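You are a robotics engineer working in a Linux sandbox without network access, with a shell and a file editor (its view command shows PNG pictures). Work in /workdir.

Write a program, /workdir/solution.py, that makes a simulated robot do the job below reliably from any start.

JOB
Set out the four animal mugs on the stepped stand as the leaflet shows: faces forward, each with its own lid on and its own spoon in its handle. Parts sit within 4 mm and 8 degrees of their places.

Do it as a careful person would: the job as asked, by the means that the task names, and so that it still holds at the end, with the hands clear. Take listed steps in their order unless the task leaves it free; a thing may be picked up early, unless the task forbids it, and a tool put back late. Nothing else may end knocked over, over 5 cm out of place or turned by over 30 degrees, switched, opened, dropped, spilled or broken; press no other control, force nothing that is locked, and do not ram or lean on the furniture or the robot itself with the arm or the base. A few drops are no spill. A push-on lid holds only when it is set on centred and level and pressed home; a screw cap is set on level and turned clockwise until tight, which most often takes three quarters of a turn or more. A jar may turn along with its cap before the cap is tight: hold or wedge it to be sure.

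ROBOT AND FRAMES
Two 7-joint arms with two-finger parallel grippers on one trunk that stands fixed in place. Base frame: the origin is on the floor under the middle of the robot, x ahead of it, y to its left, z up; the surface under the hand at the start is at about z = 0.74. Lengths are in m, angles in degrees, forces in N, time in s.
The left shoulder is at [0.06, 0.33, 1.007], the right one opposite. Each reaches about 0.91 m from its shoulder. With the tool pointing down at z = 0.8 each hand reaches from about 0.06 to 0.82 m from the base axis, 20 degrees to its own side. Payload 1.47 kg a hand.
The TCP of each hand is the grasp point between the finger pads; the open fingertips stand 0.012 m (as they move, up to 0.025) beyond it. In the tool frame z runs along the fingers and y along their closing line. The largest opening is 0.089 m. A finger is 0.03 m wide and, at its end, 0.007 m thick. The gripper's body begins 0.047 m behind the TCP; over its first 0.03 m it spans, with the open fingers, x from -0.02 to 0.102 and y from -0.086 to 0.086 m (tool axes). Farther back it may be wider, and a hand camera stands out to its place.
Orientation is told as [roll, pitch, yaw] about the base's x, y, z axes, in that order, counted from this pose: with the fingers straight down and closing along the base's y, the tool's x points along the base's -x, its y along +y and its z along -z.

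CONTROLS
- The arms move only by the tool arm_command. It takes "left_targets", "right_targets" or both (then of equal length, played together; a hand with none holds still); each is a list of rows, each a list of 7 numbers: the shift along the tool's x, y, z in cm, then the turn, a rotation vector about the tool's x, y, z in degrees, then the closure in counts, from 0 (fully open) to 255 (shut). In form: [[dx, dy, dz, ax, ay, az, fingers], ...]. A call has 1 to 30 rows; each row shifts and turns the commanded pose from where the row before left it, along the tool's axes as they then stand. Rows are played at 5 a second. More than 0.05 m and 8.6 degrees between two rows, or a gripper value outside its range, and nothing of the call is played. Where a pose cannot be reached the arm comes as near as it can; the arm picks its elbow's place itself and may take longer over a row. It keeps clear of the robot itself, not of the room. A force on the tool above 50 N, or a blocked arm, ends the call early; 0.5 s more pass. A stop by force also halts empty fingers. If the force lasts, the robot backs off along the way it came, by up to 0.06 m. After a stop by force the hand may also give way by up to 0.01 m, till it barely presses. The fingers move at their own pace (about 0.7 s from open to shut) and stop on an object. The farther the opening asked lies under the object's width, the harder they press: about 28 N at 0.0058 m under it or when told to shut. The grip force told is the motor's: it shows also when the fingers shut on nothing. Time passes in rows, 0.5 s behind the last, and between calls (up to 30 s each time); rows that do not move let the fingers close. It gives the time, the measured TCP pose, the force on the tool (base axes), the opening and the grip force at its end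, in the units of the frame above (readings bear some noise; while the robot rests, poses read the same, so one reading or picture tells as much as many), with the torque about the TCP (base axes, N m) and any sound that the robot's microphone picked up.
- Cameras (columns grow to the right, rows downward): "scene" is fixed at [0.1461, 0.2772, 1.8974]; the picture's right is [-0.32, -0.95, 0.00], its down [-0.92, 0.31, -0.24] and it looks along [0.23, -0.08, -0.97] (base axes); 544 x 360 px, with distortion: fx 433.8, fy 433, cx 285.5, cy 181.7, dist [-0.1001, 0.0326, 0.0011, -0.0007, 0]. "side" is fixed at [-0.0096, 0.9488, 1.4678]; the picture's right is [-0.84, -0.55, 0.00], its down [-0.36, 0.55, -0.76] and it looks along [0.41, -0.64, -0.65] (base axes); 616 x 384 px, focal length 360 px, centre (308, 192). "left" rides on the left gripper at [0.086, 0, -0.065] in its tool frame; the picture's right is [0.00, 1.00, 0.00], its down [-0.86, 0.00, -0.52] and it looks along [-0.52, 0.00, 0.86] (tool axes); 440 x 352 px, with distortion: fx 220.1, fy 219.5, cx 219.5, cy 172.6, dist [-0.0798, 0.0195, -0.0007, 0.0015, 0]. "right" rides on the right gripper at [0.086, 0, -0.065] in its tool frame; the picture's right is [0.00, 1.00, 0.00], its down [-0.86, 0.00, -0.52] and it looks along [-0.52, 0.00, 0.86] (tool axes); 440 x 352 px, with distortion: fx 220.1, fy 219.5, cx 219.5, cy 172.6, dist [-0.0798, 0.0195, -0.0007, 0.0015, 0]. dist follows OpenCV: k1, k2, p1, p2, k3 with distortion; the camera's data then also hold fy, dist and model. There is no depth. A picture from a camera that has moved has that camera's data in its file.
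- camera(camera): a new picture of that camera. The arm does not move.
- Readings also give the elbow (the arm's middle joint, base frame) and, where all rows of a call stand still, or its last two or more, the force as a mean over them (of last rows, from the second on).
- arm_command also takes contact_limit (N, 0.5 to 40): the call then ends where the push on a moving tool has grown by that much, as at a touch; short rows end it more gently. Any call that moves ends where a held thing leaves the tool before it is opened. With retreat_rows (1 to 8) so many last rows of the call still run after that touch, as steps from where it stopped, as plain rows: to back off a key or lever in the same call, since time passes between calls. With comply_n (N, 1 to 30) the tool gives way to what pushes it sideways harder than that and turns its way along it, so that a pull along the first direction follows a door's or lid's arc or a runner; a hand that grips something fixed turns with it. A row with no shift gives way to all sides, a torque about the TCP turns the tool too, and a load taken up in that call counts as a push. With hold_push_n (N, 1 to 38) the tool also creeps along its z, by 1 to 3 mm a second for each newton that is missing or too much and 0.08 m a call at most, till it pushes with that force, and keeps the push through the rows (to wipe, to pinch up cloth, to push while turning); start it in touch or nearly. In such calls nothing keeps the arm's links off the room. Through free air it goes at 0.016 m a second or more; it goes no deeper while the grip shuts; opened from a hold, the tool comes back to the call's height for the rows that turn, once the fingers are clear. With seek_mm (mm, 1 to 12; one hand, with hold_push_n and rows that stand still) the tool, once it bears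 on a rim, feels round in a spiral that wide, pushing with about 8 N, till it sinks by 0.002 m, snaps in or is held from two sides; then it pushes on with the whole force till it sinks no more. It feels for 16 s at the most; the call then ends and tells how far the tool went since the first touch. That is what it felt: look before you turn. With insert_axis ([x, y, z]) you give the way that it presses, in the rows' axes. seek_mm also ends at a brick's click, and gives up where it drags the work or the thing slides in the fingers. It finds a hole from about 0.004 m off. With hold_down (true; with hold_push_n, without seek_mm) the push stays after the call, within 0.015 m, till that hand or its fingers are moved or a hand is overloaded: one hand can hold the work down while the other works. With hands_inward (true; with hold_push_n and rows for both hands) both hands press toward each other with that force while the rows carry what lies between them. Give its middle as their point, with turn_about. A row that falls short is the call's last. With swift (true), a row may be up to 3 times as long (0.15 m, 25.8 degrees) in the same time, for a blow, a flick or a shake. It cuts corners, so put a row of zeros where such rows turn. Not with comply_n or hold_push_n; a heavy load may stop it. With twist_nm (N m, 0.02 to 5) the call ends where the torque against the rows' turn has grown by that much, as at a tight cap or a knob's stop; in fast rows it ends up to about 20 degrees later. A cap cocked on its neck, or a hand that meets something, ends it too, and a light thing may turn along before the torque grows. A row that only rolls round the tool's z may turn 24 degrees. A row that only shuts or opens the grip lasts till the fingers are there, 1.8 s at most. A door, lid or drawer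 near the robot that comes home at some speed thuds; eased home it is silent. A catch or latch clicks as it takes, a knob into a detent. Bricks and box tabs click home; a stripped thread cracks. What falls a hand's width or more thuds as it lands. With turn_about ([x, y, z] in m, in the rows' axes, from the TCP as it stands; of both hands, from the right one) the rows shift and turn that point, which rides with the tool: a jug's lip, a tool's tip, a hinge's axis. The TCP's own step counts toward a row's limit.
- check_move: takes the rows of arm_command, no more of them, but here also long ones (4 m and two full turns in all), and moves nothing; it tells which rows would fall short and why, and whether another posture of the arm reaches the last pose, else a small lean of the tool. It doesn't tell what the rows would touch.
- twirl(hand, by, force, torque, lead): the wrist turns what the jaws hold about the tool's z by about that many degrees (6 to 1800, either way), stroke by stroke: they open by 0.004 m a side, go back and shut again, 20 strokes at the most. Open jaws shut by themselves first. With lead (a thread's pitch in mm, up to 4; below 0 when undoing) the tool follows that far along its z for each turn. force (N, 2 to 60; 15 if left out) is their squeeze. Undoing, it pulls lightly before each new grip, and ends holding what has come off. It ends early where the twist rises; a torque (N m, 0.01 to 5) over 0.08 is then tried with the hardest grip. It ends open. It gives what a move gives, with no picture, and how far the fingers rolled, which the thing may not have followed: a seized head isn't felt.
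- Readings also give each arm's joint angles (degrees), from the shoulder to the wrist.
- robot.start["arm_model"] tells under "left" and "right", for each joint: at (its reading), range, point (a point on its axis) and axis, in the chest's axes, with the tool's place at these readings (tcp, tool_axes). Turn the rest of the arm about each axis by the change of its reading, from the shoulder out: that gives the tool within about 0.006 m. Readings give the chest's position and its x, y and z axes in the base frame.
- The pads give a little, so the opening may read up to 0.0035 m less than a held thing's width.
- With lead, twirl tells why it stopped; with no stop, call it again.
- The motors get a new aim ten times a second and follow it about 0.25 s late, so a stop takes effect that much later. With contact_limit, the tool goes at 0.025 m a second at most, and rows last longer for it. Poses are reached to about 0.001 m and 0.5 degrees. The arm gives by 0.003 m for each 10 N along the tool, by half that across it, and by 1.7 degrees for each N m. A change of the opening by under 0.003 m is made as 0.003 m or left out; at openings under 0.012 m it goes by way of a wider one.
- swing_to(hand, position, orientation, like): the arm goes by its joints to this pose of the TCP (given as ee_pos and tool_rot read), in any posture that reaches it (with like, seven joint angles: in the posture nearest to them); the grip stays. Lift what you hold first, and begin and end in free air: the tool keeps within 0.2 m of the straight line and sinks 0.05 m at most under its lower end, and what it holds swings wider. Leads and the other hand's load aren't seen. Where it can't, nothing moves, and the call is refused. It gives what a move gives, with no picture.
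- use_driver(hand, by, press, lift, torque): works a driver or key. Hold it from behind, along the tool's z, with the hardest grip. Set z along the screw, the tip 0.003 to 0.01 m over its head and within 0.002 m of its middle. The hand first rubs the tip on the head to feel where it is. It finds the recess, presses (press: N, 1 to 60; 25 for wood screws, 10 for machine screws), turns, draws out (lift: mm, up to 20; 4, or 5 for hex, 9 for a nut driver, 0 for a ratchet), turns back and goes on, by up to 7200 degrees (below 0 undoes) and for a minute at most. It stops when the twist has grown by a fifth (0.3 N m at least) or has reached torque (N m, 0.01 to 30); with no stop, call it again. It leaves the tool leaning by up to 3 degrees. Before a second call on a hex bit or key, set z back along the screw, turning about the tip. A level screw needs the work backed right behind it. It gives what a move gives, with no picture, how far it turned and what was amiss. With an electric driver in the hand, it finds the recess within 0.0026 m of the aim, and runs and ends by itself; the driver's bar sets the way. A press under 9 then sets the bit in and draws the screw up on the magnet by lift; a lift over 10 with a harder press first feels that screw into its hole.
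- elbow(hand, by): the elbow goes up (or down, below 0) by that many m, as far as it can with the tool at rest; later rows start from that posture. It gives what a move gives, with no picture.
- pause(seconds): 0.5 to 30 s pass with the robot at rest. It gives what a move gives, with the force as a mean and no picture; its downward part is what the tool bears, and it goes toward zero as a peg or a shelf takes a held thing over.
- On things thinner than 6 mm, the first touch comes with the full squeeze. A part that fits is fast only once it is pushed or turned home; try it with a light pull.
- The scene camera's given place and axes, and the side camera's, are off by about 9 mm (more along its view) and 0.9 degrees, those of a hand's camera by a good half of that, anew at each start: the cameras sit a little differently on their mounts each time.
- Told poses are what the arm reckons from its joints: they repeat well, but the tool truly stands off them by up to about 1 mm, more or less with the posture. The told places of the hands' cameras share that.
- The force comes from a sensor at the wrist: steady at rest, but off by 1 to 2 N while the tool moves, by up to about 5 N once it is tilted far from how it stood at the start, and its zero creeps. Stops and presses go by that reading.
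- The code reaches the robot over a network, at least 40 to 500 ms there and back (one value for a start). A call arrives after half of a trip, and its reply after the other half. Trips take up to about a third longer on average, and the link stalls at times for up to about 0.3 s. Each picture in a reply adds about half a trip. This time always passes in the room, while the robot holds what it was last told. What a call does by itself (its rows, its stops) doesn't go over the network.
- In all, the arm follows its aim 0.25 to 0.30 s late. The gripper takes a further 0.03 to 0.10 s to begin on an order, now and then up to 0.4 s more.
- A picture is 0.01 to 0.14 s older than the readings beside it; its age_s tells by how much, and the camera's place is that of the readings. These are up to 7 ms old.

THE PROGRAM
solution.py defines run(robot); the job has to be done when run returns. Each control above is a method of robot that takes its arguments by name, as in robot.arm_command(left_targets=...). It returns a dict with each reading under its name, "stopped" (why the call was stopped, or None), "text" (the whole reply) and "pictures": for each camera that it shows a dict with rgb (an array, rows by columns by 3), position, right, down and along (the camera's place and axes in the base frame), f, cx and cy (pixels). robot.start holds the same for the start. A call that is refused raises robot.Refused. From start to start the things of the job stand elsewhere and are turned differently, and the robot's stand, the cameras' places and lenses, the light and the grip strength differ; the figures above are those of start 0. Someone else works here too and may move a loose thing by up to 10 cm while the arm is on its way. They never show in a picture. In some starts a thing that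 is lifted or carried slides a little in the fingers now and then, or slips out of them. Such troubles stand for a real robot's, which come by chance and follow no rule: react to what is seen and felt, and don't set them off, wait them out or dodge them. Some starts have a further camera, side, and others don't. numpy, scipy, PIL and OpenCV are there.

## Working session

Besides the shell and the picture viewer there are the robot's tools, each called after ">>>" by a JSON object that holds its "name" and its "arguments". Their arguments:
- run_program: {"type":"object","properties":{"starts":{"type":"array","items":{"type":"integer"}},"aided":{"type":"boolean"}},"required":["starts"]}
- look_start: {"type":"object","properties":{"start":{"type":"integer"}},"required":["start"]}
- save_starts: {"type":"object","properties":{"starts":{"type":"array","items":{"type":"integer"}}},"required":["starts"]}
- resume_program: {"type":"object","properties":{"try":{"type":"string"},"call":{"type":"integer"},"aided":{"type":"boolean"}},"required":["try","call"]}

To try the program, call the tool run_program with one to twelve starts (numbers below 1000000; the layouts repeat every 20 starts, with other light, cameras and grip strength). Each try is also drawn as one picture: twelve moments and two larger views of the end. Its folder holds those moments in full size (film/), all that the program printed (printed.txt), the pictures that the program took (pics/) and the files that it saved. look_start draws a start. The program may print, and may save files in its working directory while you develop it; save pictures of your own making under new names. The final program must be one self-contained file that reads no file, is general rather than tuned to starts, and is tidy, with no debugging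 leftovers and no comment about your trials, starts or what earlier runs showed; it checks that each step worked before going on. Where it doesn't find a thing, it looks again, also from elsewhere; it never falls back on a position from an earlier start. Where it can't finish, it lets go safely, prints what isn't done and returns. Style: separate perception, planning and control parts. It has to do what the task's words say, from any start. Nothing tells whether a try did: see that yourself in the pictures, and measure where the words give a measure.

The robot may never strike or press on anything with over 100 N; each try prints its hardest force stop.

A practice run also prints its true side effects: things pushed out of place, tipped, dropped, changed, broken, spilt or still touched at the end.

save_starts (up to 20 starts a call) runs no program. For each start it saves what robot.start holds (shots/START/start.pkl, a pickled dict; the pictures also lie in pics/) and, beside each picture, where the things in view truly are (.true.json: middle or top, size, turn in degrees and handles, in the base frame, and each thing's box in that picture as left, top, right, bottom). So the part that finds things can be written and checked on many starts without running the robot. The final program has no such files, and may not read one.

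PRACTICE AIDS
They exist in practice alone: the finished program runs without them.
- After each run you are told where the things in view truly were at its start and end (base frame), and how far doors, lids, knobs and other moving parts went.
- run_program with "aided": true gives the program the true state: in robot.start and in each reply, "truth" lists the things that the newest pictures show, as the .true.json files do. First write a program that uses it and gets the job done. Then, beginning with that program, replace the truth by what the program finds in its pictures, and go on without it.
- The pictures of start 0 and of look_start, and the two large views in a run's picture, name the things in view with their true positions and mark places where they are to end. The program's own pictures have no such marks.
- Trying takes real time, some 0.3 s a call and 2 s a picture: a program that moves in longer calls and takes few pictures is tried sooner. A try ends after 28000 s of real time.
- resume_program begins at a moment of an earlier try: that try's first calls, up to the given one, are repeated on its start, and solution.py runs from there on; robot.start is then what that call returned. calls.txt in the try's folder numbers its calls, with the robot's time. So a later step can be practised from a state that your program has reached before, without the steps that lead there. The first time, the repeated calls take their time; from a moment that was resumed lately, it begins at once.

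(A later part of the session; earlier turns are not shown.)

```bash
cd /workdir && ls && wc -l src/*.py solution.py && cat build.sh && cat odd.py
```

```text
__pycache__
anom.py
build.sh
close.pkl
data.py
dbg.pkl
dev_job1.py
dev_wrap.py
dots.npy
ed.py
explore_base.py
final.py
fing.py
fit_lid.py
fit_mug.py
fit_stand.py
kin.py
logs.py
mount0.npy
mounts.pkl
mounts_ref.pkl
obst.py
odd.py
old
pics
pv.py
runs
shape.json
shape_state.pkl
sheet.py
shots
solution.py
src
start0
t1.py
t_aim.py
t_base.py
t_cal.py
t_close.py
t_det.py
t_dots.py
t_dots2.py
t_ly.py
t_p.py
t_plan.py
t_route.py
t_s0.py
t_shape.py
t_stage.py
t_tint.py
t_v.py
t_v2.py
t_v3.py
t_v4.py
t_v5.py
truth.py
truthworld.py
v
vis0.py
   257 src/a_geometry.py
   650 src/b_perception.py
   346 src/c_planning.py
   116 src/d_control.py
   381 src/e_job.py
  1855 solution.py
  3605 total
#!/bin/bash
cd /workdir
cat src/a_geometry.py src/b_perception.py src/c_planning.py src/d_control.py src/e_job.py > final.py
if [ "$1" = final ]; then cp final.py solution.py; else cat final.py truthworld.py dev_wrap.py $2 > solution.py; fi
python -m py_compile solution.py && wc -l solution.py
import sys,re,glob
import numpy as np
def nums(l,key):
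    m=re.search(key+r'\[([^\]]*)\]',l); return np.array(m.group(1).split(),float) if m else None
for d in sorted(sum([glob.glob('runs/'+p+'*') for p in sys.argv[1:]],[])):
    print('==',d); last=None
    for l in open(d+'/dev.txt'):
        l=l.rstrip(); show=False
        if re.search('FAIL|STOP|SETBACK|FIND|NOVIEW|REFUSED|RELAY|Traceback|Error|TILT|still missing: \\[.+\\]',l): show=True
        if 'shows' in l and 'FAIL' in l and 'review' in l: show=False
        e=nums(l,'err'); dd=nums(l,' d')
        if e is not None and l.startswith('  n'):
            yaw=abs((e[3]+90)%180-90) if 'lid' in l else abs(e[3])
            if np.hypot(e[0],e[1])>(3 if 'spoon' in l else 2.2) or yaw>(4 if 'lid' in l else 2.5) or abs(e[2])>3.5: show=True
        if ' held ' in l and dd is not None and (np.abs(dd[:3]).max()>3 or np.abs(dd[3:]).max()>3): show=True
        if ' marks ' in l:
            v=eval(l[l.index('['):])
            if not v or 0.4<np.mean(v)<0.75: show=True
        if l.startswith('TRUE'):
            bad=[]
            for t in l[5:].split(' | '):
                e=nums(t,' ')
                if np.linalg.norm(e[:3])>2.4 or abs(e[3])>3: bad.append(t)
            print('  TRUE worst:',bad); continue
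        if l.startswith('survey'):
            g=[float(x) for x in re.findall(r"': ([\d.]+)",l)]
            if max(g)>0.03: print('  glare',g)
        if l.startswith('PRINT') and ('Not in' in l or 'Cannot' in l): show=True
        key=re.sub(r'n\d+ p\d+','',l)
        if show and key!=last: print(re.sub(r'\s+',' ',l)[:190]); last=key
```

```bash
cd /workdir && cat src/a_geometry.py
```

```text
"""Set out four animal mugs, with their lids and spoons, on the stepped stand.

Parts: geometry (poses, shapes, the display), perception (models fitted to the
hand cameras' pictures), planning (reach, clearance, grasps), control (the
hands) and the job that ties them together. Units are metres and radians.
"""
import contextlib
import functools
import itertools
from dataclasses import dataclass, field

import cv2
import numpy as np
from scipy.ndimage import gaussian_filter1d
from scipy.optimize import linear_sum_assignment
from scipy.spatial import ConvexHull
from scipy.spatial.transform import Rotation

# =============================================================================
# Geometry
# =============================================================================

DEG = np.pi / 180
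UP = np.array([0.0, 0.0, 1.0])


def shift(x=0.0, y=0.0, z=0.0):
    pose = np.eye(4)
    pose[:3, 3] = x, y, z
    return pose


def turn(x=0.0, y=0.0, z=0.0):
    """The pose that turns by the given rotation vector."""
    pose = np.eye(4)
    pose[:3, :3] = cv2.Rodrigues(np.array([x, y, z], float))[0]
    return pose


def upright(x, y, z, yaw):
    return shift(x, y, z) @ turn(z=yaw)


def nudge(step):
    """The pose of a six-vector: shift, then rotation vector."""
    return shift(*step[:3]) @ turn(*step[3:])


def inverse(pose):
    return np.linalg.inv(pose)


def carry(pose, points):
    """Points given in the frame of a pose (or of a stack of poses), in its parent frame."""
    return points @ np.swapaxes(pose[..., :3, :3], -1, -2) + (
        pose[..., None, :3, 3] if np.ndim(points) > 1 else pose[..., :3, 3])


def rotvec_of(pose):
    return Rotation.from_matrix(pose[..., :3, :3]).as_rotvec()


def yaw_of(pose):
    return np.arctan2(pose[1, 0] - pose[0, 1], pose[0, 0] + pose[1, 1])


def tilt_of(pose):
    return np.arccos(np.clip(pose[2, 2], -1, 1))


def apart(a, b):
    """Distance and angle between two poses."""
    between = inverse(a) @ b
    return np.linalg.norm(between[:3, 3]), np.linalg.norm(rotvec_of(between))


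def blend(a, b, fractions):
    """Poses on the straight way from a to b."""
    axis = rotvec_of(inverse(a) @ b)
    return np.array([shift(*(f * (b - a)[:3, 3])) @ a @ turn(*(f * axis)) for f in fractions])


def wrap(angle):
    return (angle + np.pi) % (2 * np.pi) - np.pi


def unit(vectors):
    return vectors / np.maximum(np.linalg.norm(vectors, axis=-1, keepdims=True), 1e-12)


def grid(*axes):
    return np.stack(np.meshgrid(*axes, indexing="ij"), -1).reshape(-1, len(axes))


def circle(x, y, z, radius, count):
    angles = np.arange(count) * 2 * np.pi / count
    return np.c_[x + radius * np.cos(angles), y + radius * np.sin(angles), np.full(count, z)]


# A part's frame has its origin under its middle, x to the viewer's right (where
# the handle is) and its face toward -y. The stand's frame is laid out alike.
TABLE = 0.74
PART_KINDS = ("mug", "lid", "spoon")
ANIMALS = ("frog", "bunny", "koala", "fox")  # in the leaflet's order: upper step first
LOW_STEP, HIGH_STEP = 0.024, 0.062
RINGS = {"bunny": (-0.095, 0.060, HIGH_STEP), "frog": (0.060, 0.060, HIGH_STEP),
         "fox": (-0.095, -0.055, LOW_STEP), "koala": (0.060, -0.055, LOW_STEP)}
RING_RADII = (0.036, 0.0425)
STAND_HALF = (0.1498, 0.1148)
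STEP_EDGES = (0.0225, 0.0606)  # the heights at which the steps' bevelled edges show
MUG_HEIGHT, MUG_RADIUS, MUG_BORE = 0.072, 0.037, 0.033
TUBE_X, TUBE_TOP, TUBE_RADIUS, TUBE_BORE = 0.064, 0.068, 0.0085, 0.0042
LID_RADIUS, LID_EDGE, LID_SEAT = 0.039, 0.0107, 0.065
KNOB_RADIUS, KNOB_TOP = 0.0085, 0.037
SPOON_LENGTH, SPOON_SEAT, SPOON_LEAN = 0.110, 0.020, 1.7 * DEG  # it leans so in the block
SOCKET_FLOOR, SOCKET_TOP, SOCKETS = 0.008, 0.036, (-0.078, -0.026, 0.026, 0.078)
LEAFLET_SIZE, LEAFLET_LEAN = (0.42, 0.305), 29.8 * DEG
CARTON_SIZE = (0.26, 0.17, 0.12)
NEAT = 0.55  # the share of the allowed error up to which a part is left as it is


def slab(x, y, z, rounding=0.0, frame=np.eye(4)):
    """A solid over the given spans whose upright edges are rounded."""
    spans = np.array([x, y, z], float)
    return frame @ shift(*spans.mean(1)), np.diff(spans)[:, 0] / 2, rounding


def drum(radius, z, x=0.0):
    return slab((x - radius, x + radius), (-radius, radius), z, radius)


SOLIDS = {
    "mug": [drum(MUG_RADIUS, (0, MUG_HEIGHT)),
            slab((0.03, TUBE_X + TUBE_RADIUS), (-TUBE_RADIUS, TUBE_RADIUS), (0.01, TUBE_TOP), 0.008)],
    "lid": [drum(LID_RADIUS, (0.006, 0.015)), drum(KNOB_RADIUS, (0, KNOB_TOP)),
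            slab((0.02, 0.04), (-0.005, 0.005), (0.012, 0.042), 0.004),
            slab((-0.04, -0.02), (-0.005, 0.005), (0.012, 0.042), 0.004)],
    "spoon": [drum(0.0035, (0, 0.08)), slab((-0.012, 0.012), (-0.004, 0.004), (0.075, SPOON_LENGTH))],
    "stand": [slab((-0.15, 0.15), (-0.115, 0.115), (0, LOW_STEP)),
              slab((-0.15, 0.15), (0, 0.115), (0, HIGH_STEP))],
    "block": [slab((-0.105, 0.105), (-0.028, 0.028), (0, 0.014)),
              slab((-0.09, 0.09), (-0.012, 0.012), (0, SOCKET_TOP), 0.012)],
    "leaflet": [slab((-0.215, 0.215), (-0.005, 0.2), (0, LEAFLET_SIZE[1]), 0, turn(x=-LEAFLET_LEAN))],
    "carton": [slab((-0.135, 0.135), (0, CARTON_SIZE[1]), (0, CARTON_SIZE[2]))],
    "arm base": [drum(0.075, (-0.27, -0.06)), drum(0.12, (-0.06, 0.3))],
}


def clearance(points, things, table=True):
    """For each set of points (the last but one axis), its distance from the things and the table."""
    gap = np.minimum(points[..., 2] - TABLE if table else np.ones(points.shape[:-1]), 0.06)
    for thing in things:
        for frame, half, rounding in SOLIDS[thing.kind]:
            pose = thing.pose @ frame
            near = ((points - pose[:3, 3]) ** 2).sum(-1) < (np.linalg.norm(half) + 0.06) ** 2
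            over = np.abs((points[near] - pose[:3, 3]) @ pose[:3, :3]) - half
            flat = over[:, :2] + rounding
            flat = np.linalg.norm(np.maximum(flat, 0), axis=1) + np.minimum(flat.max(1), 0) - rounding
            both = np.c_[flat, over[:, 2]]
            gap[near] = np.minimum(gap[near], np.linalg.norm(np.maximum(both, 0), axis=1)
                                   + np.minimum(both.max(1), 0))
    return gap.min(-1)


@dataclass(eq=False)
class Thing:
    kind: str
    animal: str = None
    pose: np.ndarray = None  # None while its place is unknown

    def __str__(self):
        return f"{self.animal} {self.kind}" if self.animal else self.kind


class World:
    """What is known of the things on the table."""

    def __init__(self, shoulders):
        self.parts = [Thing(kind, animal) for kind in PART_KINDS for animal in ANIMALS]
        self.stand, self.block = Thing("stand"), Thing("block")
        self.leaflet, self.carton = Thing("leaflet"), Thing("carton")
        self.things = self.parts + [self.stand, self.block, self.leaflet, self.carton]
        self.things += [Thing("arm base", pose=shift(*shoulder)) for shoulder in shoulders]

    def part(self, kind, animal):
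        return next(p for p in self.parts if (p.kind, p.animal) == (kind, animal))

    def known(self, without=()):
        return [t for t in self.things if t.pose is not None and t not in without]

    def base_of(self, part):
        """The thing that a part is set on."""
        return self.stand if part.kind == "mug" else self.part("mug", part.animal)

    def goal_of(self, part):
        seat = {"mug": RINGS[part.animal], "lid": (0, 0, LID_SEAT), "spoon": (TUBE_X, 0, SPOON_SEAT)}
        return self.base_of(part).pose @ shift(*seat[part.kind])

    def misfit(self, part):
        """How far a part is from its place, as a share of what is allowed; a mug's handle counts too."""
        if part.pose is None or self.base_of(part).pose is None:
            return np.inf
        error = inverse(self.goal_of(part)) @ part.pose
        points = np.array([[0, 0, 0], [TUBE_X * (part.kind == "mug"), 0, 0]])
        return max(np.linalg.norm(carry(error, points) - points, axis=1).max() / 0.004, abs(yaw_of(error)) / (8 * DEG))

    def support(self, part, pose):
        """The thing on or in which a part at a pose rests; None for the table."""
        for thing in self.known([part]):
            if thing.kind in ("mug", "block", "stand") and thing.kind != part.kind and clearance(
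                    pose[None, :3, 3], [thing], table=False) < 0.006:
                return thing
        return None

    def riders(self, thing):
        return [p for p in self.parts if p.pose is not None and self.support(p, p.pose) is thing]

    def move(self, thing, pose):
        """Corrects the pose of a thing, together with what rests on it."""
        for rider in self.riders(thing):
            self.move(rider, pose @ inverse(thing.pose) @ rider.pose)
        thing.pose = pose


class Setback(Exception):
    """A step did not work out; the job looks again and makes a new plan."""


class Astray(Setback):
    """A thing does not seem to be where it was believed to be; it is to be sought near there, or near a pose."""

    def __init__(self, thing, near=None):
        super().__init__(f"the {thing} is not where it was")
        self.thing, self.spot = thing, (thing.pose if near is None else near)[:2, 3]


# The hand. FINGERS_DOWN is the tool's orientation at roll, pitch and yaw zero.
FINGERS_DOWN = np.diag([-1.0, 1.0, -1.0, 1.0])
CAMERA_TILT = 31.1 * DEG
CAMERA_ON_TOOL = shift(0.086, 0, -0.065) @ turn(y=-CAMERA_TILT) @ turn(z=90 * DEG)
WIDE_OPEN = 0.0889


def tip_reach(opening):
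    """How far the fingertips stand beyond the TCP; they swing out as they close."""
    return np.sqrt(0.055 ** 2 - (0.035465 - (WIDE_OPEN - opening) / 2) ** 2) - 0.030039


# A finger's cross-section: outward from its pad and along the tool from its tip.
FINGER_OUTLINE = [(0, 0), (0.007, 0), (0, -0.012), (0.008, -0.012), (0, -0.024), (0.011, -0.024), (0, -0.037),
                  (0.014, -0.035), (0.023, -0.043), (0.032, -0.051), (0.042, -0.059), (0.042, -0.075),
                  (0.016, -0.055)]


def finger_points(opening, side, section=FINGER_OUTLINE):
    return np.array([(x, side * (opening / 2 + y), tip_reach(opening) + z)
                     for y, z in section for x in (-0.015, -0.005, 0.005, 0.015)])
```

```bash
cd /workdir && sed -n 1,330p src/b_perception.py
```

```text
# =============================================================================
# Perception
# =============================================================================

def ramp(values, low, high):
    return np.clip((values - low) / (high - low), 0, 1)


def sample(image, pixels):
    """The image's values at an array of rows of pixel positions; zero outside it."""
    return cv2.remap(image, pixels.astype(np.float32), None, cv2.INTER_LINEAR)


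class Camera:
    """What a hand camera's pictures share: how it sits on its mount, and its colour cast."""

    def __init__(self):
        self.mount = np.eye(4)
        self.calibrated = False
        self.wood = None  # the table's chroma


class View:
    """A picture without lens distortion, with maps of its tints and edges."""
    BORDER = 16

    def __init__(self, camera, picture, opening):
        self.camera = camera
        self.told = shift(*picture["position"])
        axes = np.array([picture["right"], picture["down"], picture["along"]]).T
        self.told[:3, :3] = Rotation.from_matrix(axes).as_matrix()
        self.focal = picture["f"]
        self.centre = np.array([picture["cx"], picture["cy"]]) + self.BORDER
        lens = [[picture["f"], 0, picture["cx"]], [0, picture.get("fy", picture["f"]), picture["cy"]], [0, 0, 1]]
        self.lens = np.array([[self.focal, 0, self.centre[0]], [0, self.focal, self.centre[1]], [0, 0, 1]])
        rows, columns = picture["rgb"].shape[:2]
        u, v = cv2.initUndistortRectifyMap(np.array(lens), np.array(picture.get("dist", np.zeros(5))), None, self.lens,
                                           (columns + 2 * self.BORDER, rows + 2 * self.BORDER), cv2.CV_32FC1)
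        self.rgb = cv2.remap(picture["rgb"].astype(np.float32), u, v, cv2.INTER_CUBIC,
                             borderMode=cv2.BORDER_REPLICATE).clip(0, 255)
        framed = (u > 2) & (u < columns - 3) & (v > 2) & (v < 0.915 * rows)
        self.free = (framed & ~self.fingers(opening)).astype(np.float32)
        self.legible = self.free * ramp(self.rgb.max(2), 254, 244).clip(0.03, 1)  # clipped colours mislead
        self.tints = self.find_tints()
        self.grain = self.find_grain()

    @property
    def pose(self):
        return self.told @ self.camera.mount

    def pixels(self, seen):
        """Where points given in the camera's frame show."""
        return self.centre + self.focal * seen[..., :2] / np.maximum(seen[..., 2:], 1e-3)

    def project(self, points):
        return self.pixels(carry(inverse(self.pose), points))

    def level(self, height):
        """The homography from x and y on a level plane to the picture."""
        return self.lens @ (inverse(self.pose) @ shift(z=height))[:3, [0, 1, 3]]

    def cover(self, clouds, margin=0):
        """Mask of the picture within the hulls of clouds of points in the camera's frame."""
        mask = np.zeros(self.rgb.shape[:2], np.uint8)
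        for seen in clouds:
            if (seen[:, 2] > 0.005).any():
                hull = cv2.convexHull(self.pixels(seen).clip(-4000, 4000).round().astype(np.int32))
                cv2.fillConvexPoly(mask, hull, 1)
        return cv2.dilate(mask, cv2.getStructuringElement(cv2.MORPH_ELLIPSE, (2 * margin + 1,) * 2)) > 0

    def silhouette(self, things, margin=0):
        return self.cover([carry(inverse(self.pose) @ thing.pose, piece.points)
                           for thing in things for piece in shape_of(thing.kind, thing.animal).pieces], margin)

    def fingers(self, opening):
        to_camera = inverse(CAMERA_ON_TOOL @ self.camera.mount)
        links = [finger_points(opening, side, outline) for side in (-1, 1)
                 for outline in (FINGER_OUTLINE[:8], FINGER_OUTLINE[6:])]
        return self.cover([carry(to_camera, link) for link in links], 4 if self.camera.calibrated else 18)

    def find_tints(self):
        """How much each pixel looks like each glaze, pale or wooden, judged against the table's colour."""
        logs = np.log(cv2.GaussianBlur(self.rgb, (0, 0), 0.8) + 4)
        chroma = logs[..., :2] - logs[..., 1:]
        if self.camera.wood is None:
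            on_table = self.project(grid(np.arange(0.25, 0.7, 0.01), np.arange(-0.3, 0.75, 0.01), [TABLE]))[None]
            found = sample(chroma, on_table)[sample(self.legible, on_table) > 0.9]
            found = found[found.sum(1) > np.percentile(found.sum(1), 40)]
            found = found[::1 + len(found) // 600]
            alike = np.linalg.norm(found[:, None] - found, axis=2) < 0.05
            self.camera.wood = found[alike[np.argmax(alike.sum(1))]].mean(0)
        chroma -= self.camera.wood - (0.24, 0.32)  # now zero for white
        warm, red = chroma @ np.float32([0.6, 0.8]), chroma @ np.float32([0.8, -0.6])
        lit = ramp(self.rgb.max(2), 18, 36)
        pale = ramp(warm, 0.30, 0.16) * ramp(np.abs(red), 0.16, 0.08) * lit
        return {"frog": ramp(-red, 0.12, 0.3) * lit, "fox": ramp(warm, 0.53, 0.68) * ramp(red, -0.1, 0) * lit,
                "bunny": ramp(red, 0.08, 0.17) * ramp(warm, 0.5, 0.38) * lit,
                "koala": pale * ramp(warm, 0.14, 0.02), "pale": pale,
                "wood": ramp(np.abs(warm - 0.4), 0.22, 0.14) * ramp(np.abs(red), 0.14, 0.08) * lit}

    def find_grain(self):
        """The direction of the edges as a double-angle vector, whose length tells how clear they are."""
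        smooth = cv2.GaussianBlur(self.rgb, (0, 0), 0.8)
        scale = 8 * (cv2.GaussianBlur(smooth, (0, 0), 2) + 20)
        du, dv = cv2.Sobel(smooth, -1, 1, 0) / scale, cv2.Sobel(smooth, -1, 0, 1) / scale
        tensor = cv2.GaussianBlur(np.dstack([(du * du).sum(2), (dv * dv).sum(2), (du * dv).sum(2)]), (0, 0), 0.9)
        uu, vv, uv = np.moveaxis(tensor, 2, 0)
        return np.dstack([uu - vv, 2 * uv]) * (self.free / (uu + vv + 0.06 ** 2))[..., None]

    def edges(self, pixels, normals, reach):
        """How far along each normal the nearest clear edge lies, and how clear it is."""
        steps = np.arange(-reach - 3, reach + 3.1, 0.5)
        profile = sample(self.rgb, pixels[:, None] + steps[:, None] * normals[:, None])
        slope = 2 * gaussian_filter1d(profile, 1.4, axis=1, order=1) / (profile.mean(1, keepdims=True) + 20)
        slope, steps = np.linalg.norm(slope, axis=2)[:, 4:-4], steps[4:-4]
        left, middle, right = slope[:, :-2], slope[:, 1:-1], slope[:, 2:]
        peaks = middle * ((middle >= left) & (middle > right))
        best = np.arange(len(pixels)), np.argmax(peaks * np.exp(-(steps[1:-1] / reach) ** 2), axis=1)
        bend = np.minimum(left - 2 * middle + right, -1e-9)[best]
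        return steps[1:-1][best[1]] + (0.25 * (left - right)[best] / bend).clip(-0.5, 0.5), peaks[best]


# --- Models of the things, and their outlines in a view ----------------------

class Piece:
    """A convex piece of a thing's shape."""

    def __init__(self, *clouds):
        self.points = np.vstack(clouds)
        self.planes = np.unique(ConvexHull(self.points).equations.round(5), axis=0)
        self.centre = (self.points.min(0) + self.points.max(0)) / 2
        self.radius = np.linalg.norm(self.points - self.centre, axis=1).max()

    def hides(self, points, eye, slack):
        """Which points lie behind or in this piece, made smaller by `slack`, as seen from the eye."""
        hidden = np.linalg.norm(np.cross(unit(points - eye), self.centre - eye), axis=1) < self.radius - slack
        if hidden.any():
            start = points[hidden] @ self.planes[:, :3].T + self.planes[:, 3] + slack
            end = self.planes[:, :3] @ eye + self.planes[:, 3] + slack
            crossing = start / np.where(start == end, 1e-12, start - end)
            enters = np.where(start > 0, np.where(end > 0, np.inf, crossing), 0).max(1)
            hidden[hidden] = enters < np.where(end > 0, crossing, 1).min(1, where=start <= 0, initial=1)
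        return hidden


@dataclass
class Shape:
    pieces: list
    creases: list = field(default_factory=list)  # closed loops that show as edges inside the silhouette


def lathe(*levels, x=0.0):
    """A round piece from pairs of height and radius."""
    return Piece(*[circle(x, 0, z, r, 48 if r > 0.02 else 20) for z, r in levels])


def loft(levels, side=1):
    """A piece from level ellipses, in millimetres: height, middle's x, half width and half depth."""
    return Piece(*[(circle(0, 0, 0, 1, 16) * (a, b, 1) + (side * x, 0, z)) / 1000 for z, x, a, b in levels])


def box(x, y, z, frame=np.eye(4)):
    return Piece(carry(frame, grid(x, y, z)))


def rectangle(x, y, z):
    return grid(x, y, [z])[[0, 1, 3, 2]]


EARS = {
    "bunny": [(14, 27.7, 5.1, 2.3), (22.3, 29.1, 6.2, 3.5), (28.2, 29.7, 6.8, 3.7), (37.5, 31.2, 4, 2.2),
              (43.6, 32.4, 2, 1.1)],
    "frog": [(12.8, 27.9, 6.9, 3.1), (19.6, 28.2, 9.3, 5), (24.8, 28.6, 6.6, 3.6), (28.8, 29.5, 3.6, 2)],
    "fox": [(12.8, 27, 11.1, 5.3), (24.6, 28.6, 7.4, 3.6), (35.1, 31.3, 1, 0.4)],
    "koala": [(13.2, 28.3, 8.1, 4), (21.5, 28.8, 11.2, 6.1), (28.7, 29, 8.7, 4.2), (33.9, 30.2, 4.8, 2.7)],
}
SPOON_BOWL = [(72, 0, 3.3, 2), (81, 0, 9, 3.8), (90, 0, 11.7, 3.8), (101, 0, 9.3, 3), (109.3, 0, 3.2, 1)]


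@functools.lru_cache(maxsize=None)
def shape_of(kind, animal):
    if kind == "mug":
        return Shape([lathe((0, 0.032), (0.010, 0.036), (0.03, 0.0378), (MUG_HEIGHT, MUG_RADIUS)),
                      lathe((0.0105, TUBE_RADIUS), (TUBE_TOP, TUBE_RADIUS), x=TUBE_X)],
                     [circle(0, 0, MUG_HEIGHT, MUG_RADIUS, 48), circle(0, 0, MUG_HEIGHT, MUG_BORE, 48),
                      circle(TUBE_X, 0, TUBE_TOP, TUBE_RADIUS, 20), circle(TUBE_X, 0, 0.0658, TUBE_BORE, 20)])
    if kind == "lid":
        return Shape([lathe((LID_EDGE - 0.0005, LID_RADIUS), (LID_EDGE, LID_RADIUS), (0.018, 0.012)),
                      lathe((0.016, 0.008), (0.0337, 0.0088), (KNOB_TOP - 0.001, 0.004)),
                      loft(EARS[animal], 1), loft(EARS[animal], -1)])
    if kind == "spoon":
        return Shape([lathe((0, 0.0032), (0.075, 0.0033)), loft(SPOON_BOWL)])
    if kind == "stand":
        (x, y), (low, high) = STAND_HALF, STEP_EDGES
        return Shape([box((-x, x), (-y, 0.01), (0, low)), box((-x, x), (0, y), (0, high))],
                     [rectangle((-x, x), (-y, y), low), rectangle((-x, x), (0, y), high)]
                     + [circle(u, v, z + 0.0003, r, 48) for u, v, z in RINGS.values() for r in RING_RADII])
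    if kind == "block":
        return Shape([box((-0.1045, 0.1045), (-0.0275, 0.0275), (0, SOCKET_FLOOR))]
                     + [lathe((0.007, 0.012), (SOCKET_TOP, 0.012), x=x) for x in SOCKETS],
                     [circle(x, 0, SOCKET_TOP, r, 20) for x in SOCKETS for r in (0.005, 0.012)])
    if kind == "leaflet":
        width, height = LEAFLET_SIZE
        return Shape([box((-width / 2, width / 2), (0, 0.002), (0, height), turn(x=-LEAFLET_LEAN))])
    if kind == "carton":
        width, depth, height = CARTON_SIZE
        return Shape([box((-width / 2, width / 2), (0, depth), (0, height))])
    return Shape([])


def hidden_by(things, points, eye, slack):
    """Which of the points the things hide from the eye."""
    hidden = np.zeros(len(points), bool)
    for thing in things:
        pieces = shape_of(thing.kind, thing.animal).pieces
        if thing.kind in PART_KINDS and not (
                np.linalg.norm(np.cross(unit(points - eye), thing.pose[:3, 3] - eye), axis=1) < 0.12).any():
            continue
        to_thing = inverse(thing.pose)
        local, local_eye = carry(to_thing, points), carry(to_thing, eye)
        for piece in pieces:
            hidden |= piece.hides(local, local_eye, slack)
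    return hidden


def outline(view, thing, others=(), spacing=2.5):
    """Points (in the thing's frame) on the edges that it shows in a view, and their normals in the picture."""
    shape, to_camera = shape_of(thing.kind, thing.animal), inverse(view.pose) @ thing.pose
    loops = list(shape.creases)
    for piece in shape.pieces:
        pixels = view.pixels(carry(to_camera, piece.points)).astype(np.float32)
        loops.append(piece.points[cv2.convexHull(pixels, returnPoints=False)[:, 0]])
    starts, ends = np.vstack(loops), np.vstack([np.roll(loop, -1, 0) for loop in loops])
    seen = carry(to_camera, np.stack([starts, ends]))
    ways = np.diff(view.pixels(seen), axis=0)[0] * (seen[..., 2].min(0) > 0.03)[:, None]
    travelled = np.r_[0, np.cumsum(np.linalg.norm(ways, axis=1))]
    spacing *= 1 if thing.kind in PART_KINDS else 2
    at = np.interp(np.arange(spacing / 2, travelled[-1], spacing), travelled, np.arange(len(travelled)))
    index = at.astype(int)
    points = starts[index] + (at - index)[:, None] * (ends - starts)[index]
    normals = unit(ways[index]) @ [[0, -1], [1, 0]]
    good = np.zeros(len(points), bool)
    if len(points):
        good = sample(view.free, view.pixels(carry(to_camera, points))[None])[0] > 0.99
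    if good.any():
        creased = index[good, None] < sum(map(len, shape.creases))
        placed, eye = carry(thing.pose, points[good] + 0.0025 * UP * creased), view.pose[:3, 3]
        good[good] = ~(hidden_by([thing], placed, eye, 0.0003)
                       | hidden_by([t for t in others if t is not thing], placed, eye, -0.0005))
    return points[good], normals[good]


# --- Fitting models to edges -------------------------------------------------

def edge_scores(views, thing, others, offsets):
    """How well the pictures' edges run along the thing's outline, for each shift of the thing."""
    total, count = np.zeros(len(offsets)), 0
    for view in views:
        points, normals = outline(view, thing, others)
        if len(points):
            grain = sample(view.grain, view.project(carry(thing.pose, points) + offsets[:, None]))
            total += (grain * np.c_[normals[:, 0] ** 2 - normals[:, 1] ** 2, 2 * normals.prod(1)]).sum((1, 2))
            count += len(points)
    return total / (count + 20)


def spread(span, step):
    return np.arange(-round(span / step), round(span / step) + 1) * step


def align(views, thing, others, offsets, turns):
    """Shifts the thing by one of the offsets, and turns it by so many degrees, to where it matches best."""
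    start, found = thing.pose, []
    for angle in turns:
        thing.pose = start @ turn(z=angle * DEG)
        scores = edge_scores(views, thing, others, offsets)
        found.append((scores.max(), shift(*offsets[scores.argmax()]) @ thing.pose))
    thing.pose = max(found, key=lambda pair: pair[0])[1]


# How far a pose may be off, as shifts along and turns about the thing's own axes.
STANDING = np.array([0.01, 0.01, 1e-5, 1e-5, 1e-5, 20 * DEG])
UNTURNED = np.array([0.002, 0.002, 1e-5, 1e-5, 1e-5, 1e-5])
SIDEWAYS = np.array([1e-5, 0.001, 1e-5, 1e-5, 1e-5, 1e-5])
HELD = np.array([0.002, 0.002, 0.004, 1.5 * DEG, 1.5 * DEG, 5 * DEG])
HELD_EDGE_ON = np.array([1e-5, 0.001, 0.003, 1 * DEG, 1e-5, 1e-5])
MOUNT_PLAY = np.array([0.005, 0.005, 0.005, 0.6 * DEG, 0.6 * DEG, 0.6 * DEG])


def fit(views, doubts, others=(), cameras=(), reaches=(2.5, 2, 1.5, 1.5), pivot=np.zeros(3)):
    """Refines the poses of things, and the mounts of the given cameras, on the edges in the views.

    `doubts` tells for each thing how far its pose may be off, as a shift and a turn about the pivot.
    """
    unknowns = list(doubts) + list(cameras)
    anchors = [thing.pose @ shift(*pivot) for thing in doubts] + [camera.mount for camera in cameras]
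    stiffness = np.concatenate(list(doubts.values()) + [MOUNT_PLAY] * len(cameras)) ** -2.0
    state = np.zeros((len(unknowns), 6))
    for reach in reaches:
        matches = []
        for view, thing in itertools.product(views, doubts):
            points, normals = outline(view, thing, others)
            if len(points) > 5:
                pixels = view.project(carry(thing.pose, points))
                offsets, strengths = view.edges(pixels, normals, reach)
                matches.append((view, thing, points, normals, (pixels * normals).sum(1) + offsets,
                                ramp(strengths, 0.02, 0.15)))
        for _ in range(5):
            normal, pull = np.diag(stiffness), -stiffness * state.ravel()
            for view, thing, points, normals, targets, weights in matches:
                to_camera = inverse(view.pose) @ thing.pose
                seen = carry(to_camera, points)
                errors = (view.pixels(seen) * normals).sum(1) - targets
                slopes = np.c_[normals, -(normals * seen[:, :2]).sum(1) / seen[:, 2]] * view.focal / seen[:, 2:]
                own = slopes @ to_camera[:3, :3]
                rates = np.zeros((len(points), len(unknowns), 6))
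                rates[:, unknowns.index(thing)] = np.c_[own, np.cross(points - pivot, own)]
                if view.camera in cameras:
                    rates[:, unknowns.index(view.camera)] = -np.c_[slopes, np.cross(seen, slopes)]
                rates = rates.reshape(len(points), -1)
                weighted = rates.T * weights / (1 + (errors / (0.35 * reach)) ** 2)
                normal += weighted @ rates
                pull -= weighted @ errors
            state += np.linalg.solve(normal, pull).reshape(-1, 6)
            for unknown, anchor, step in zip(unknowns, anchors, state):
                if unknown in cameras:
                    unknown.mount = anchor @ nudge(step)
                else:
```

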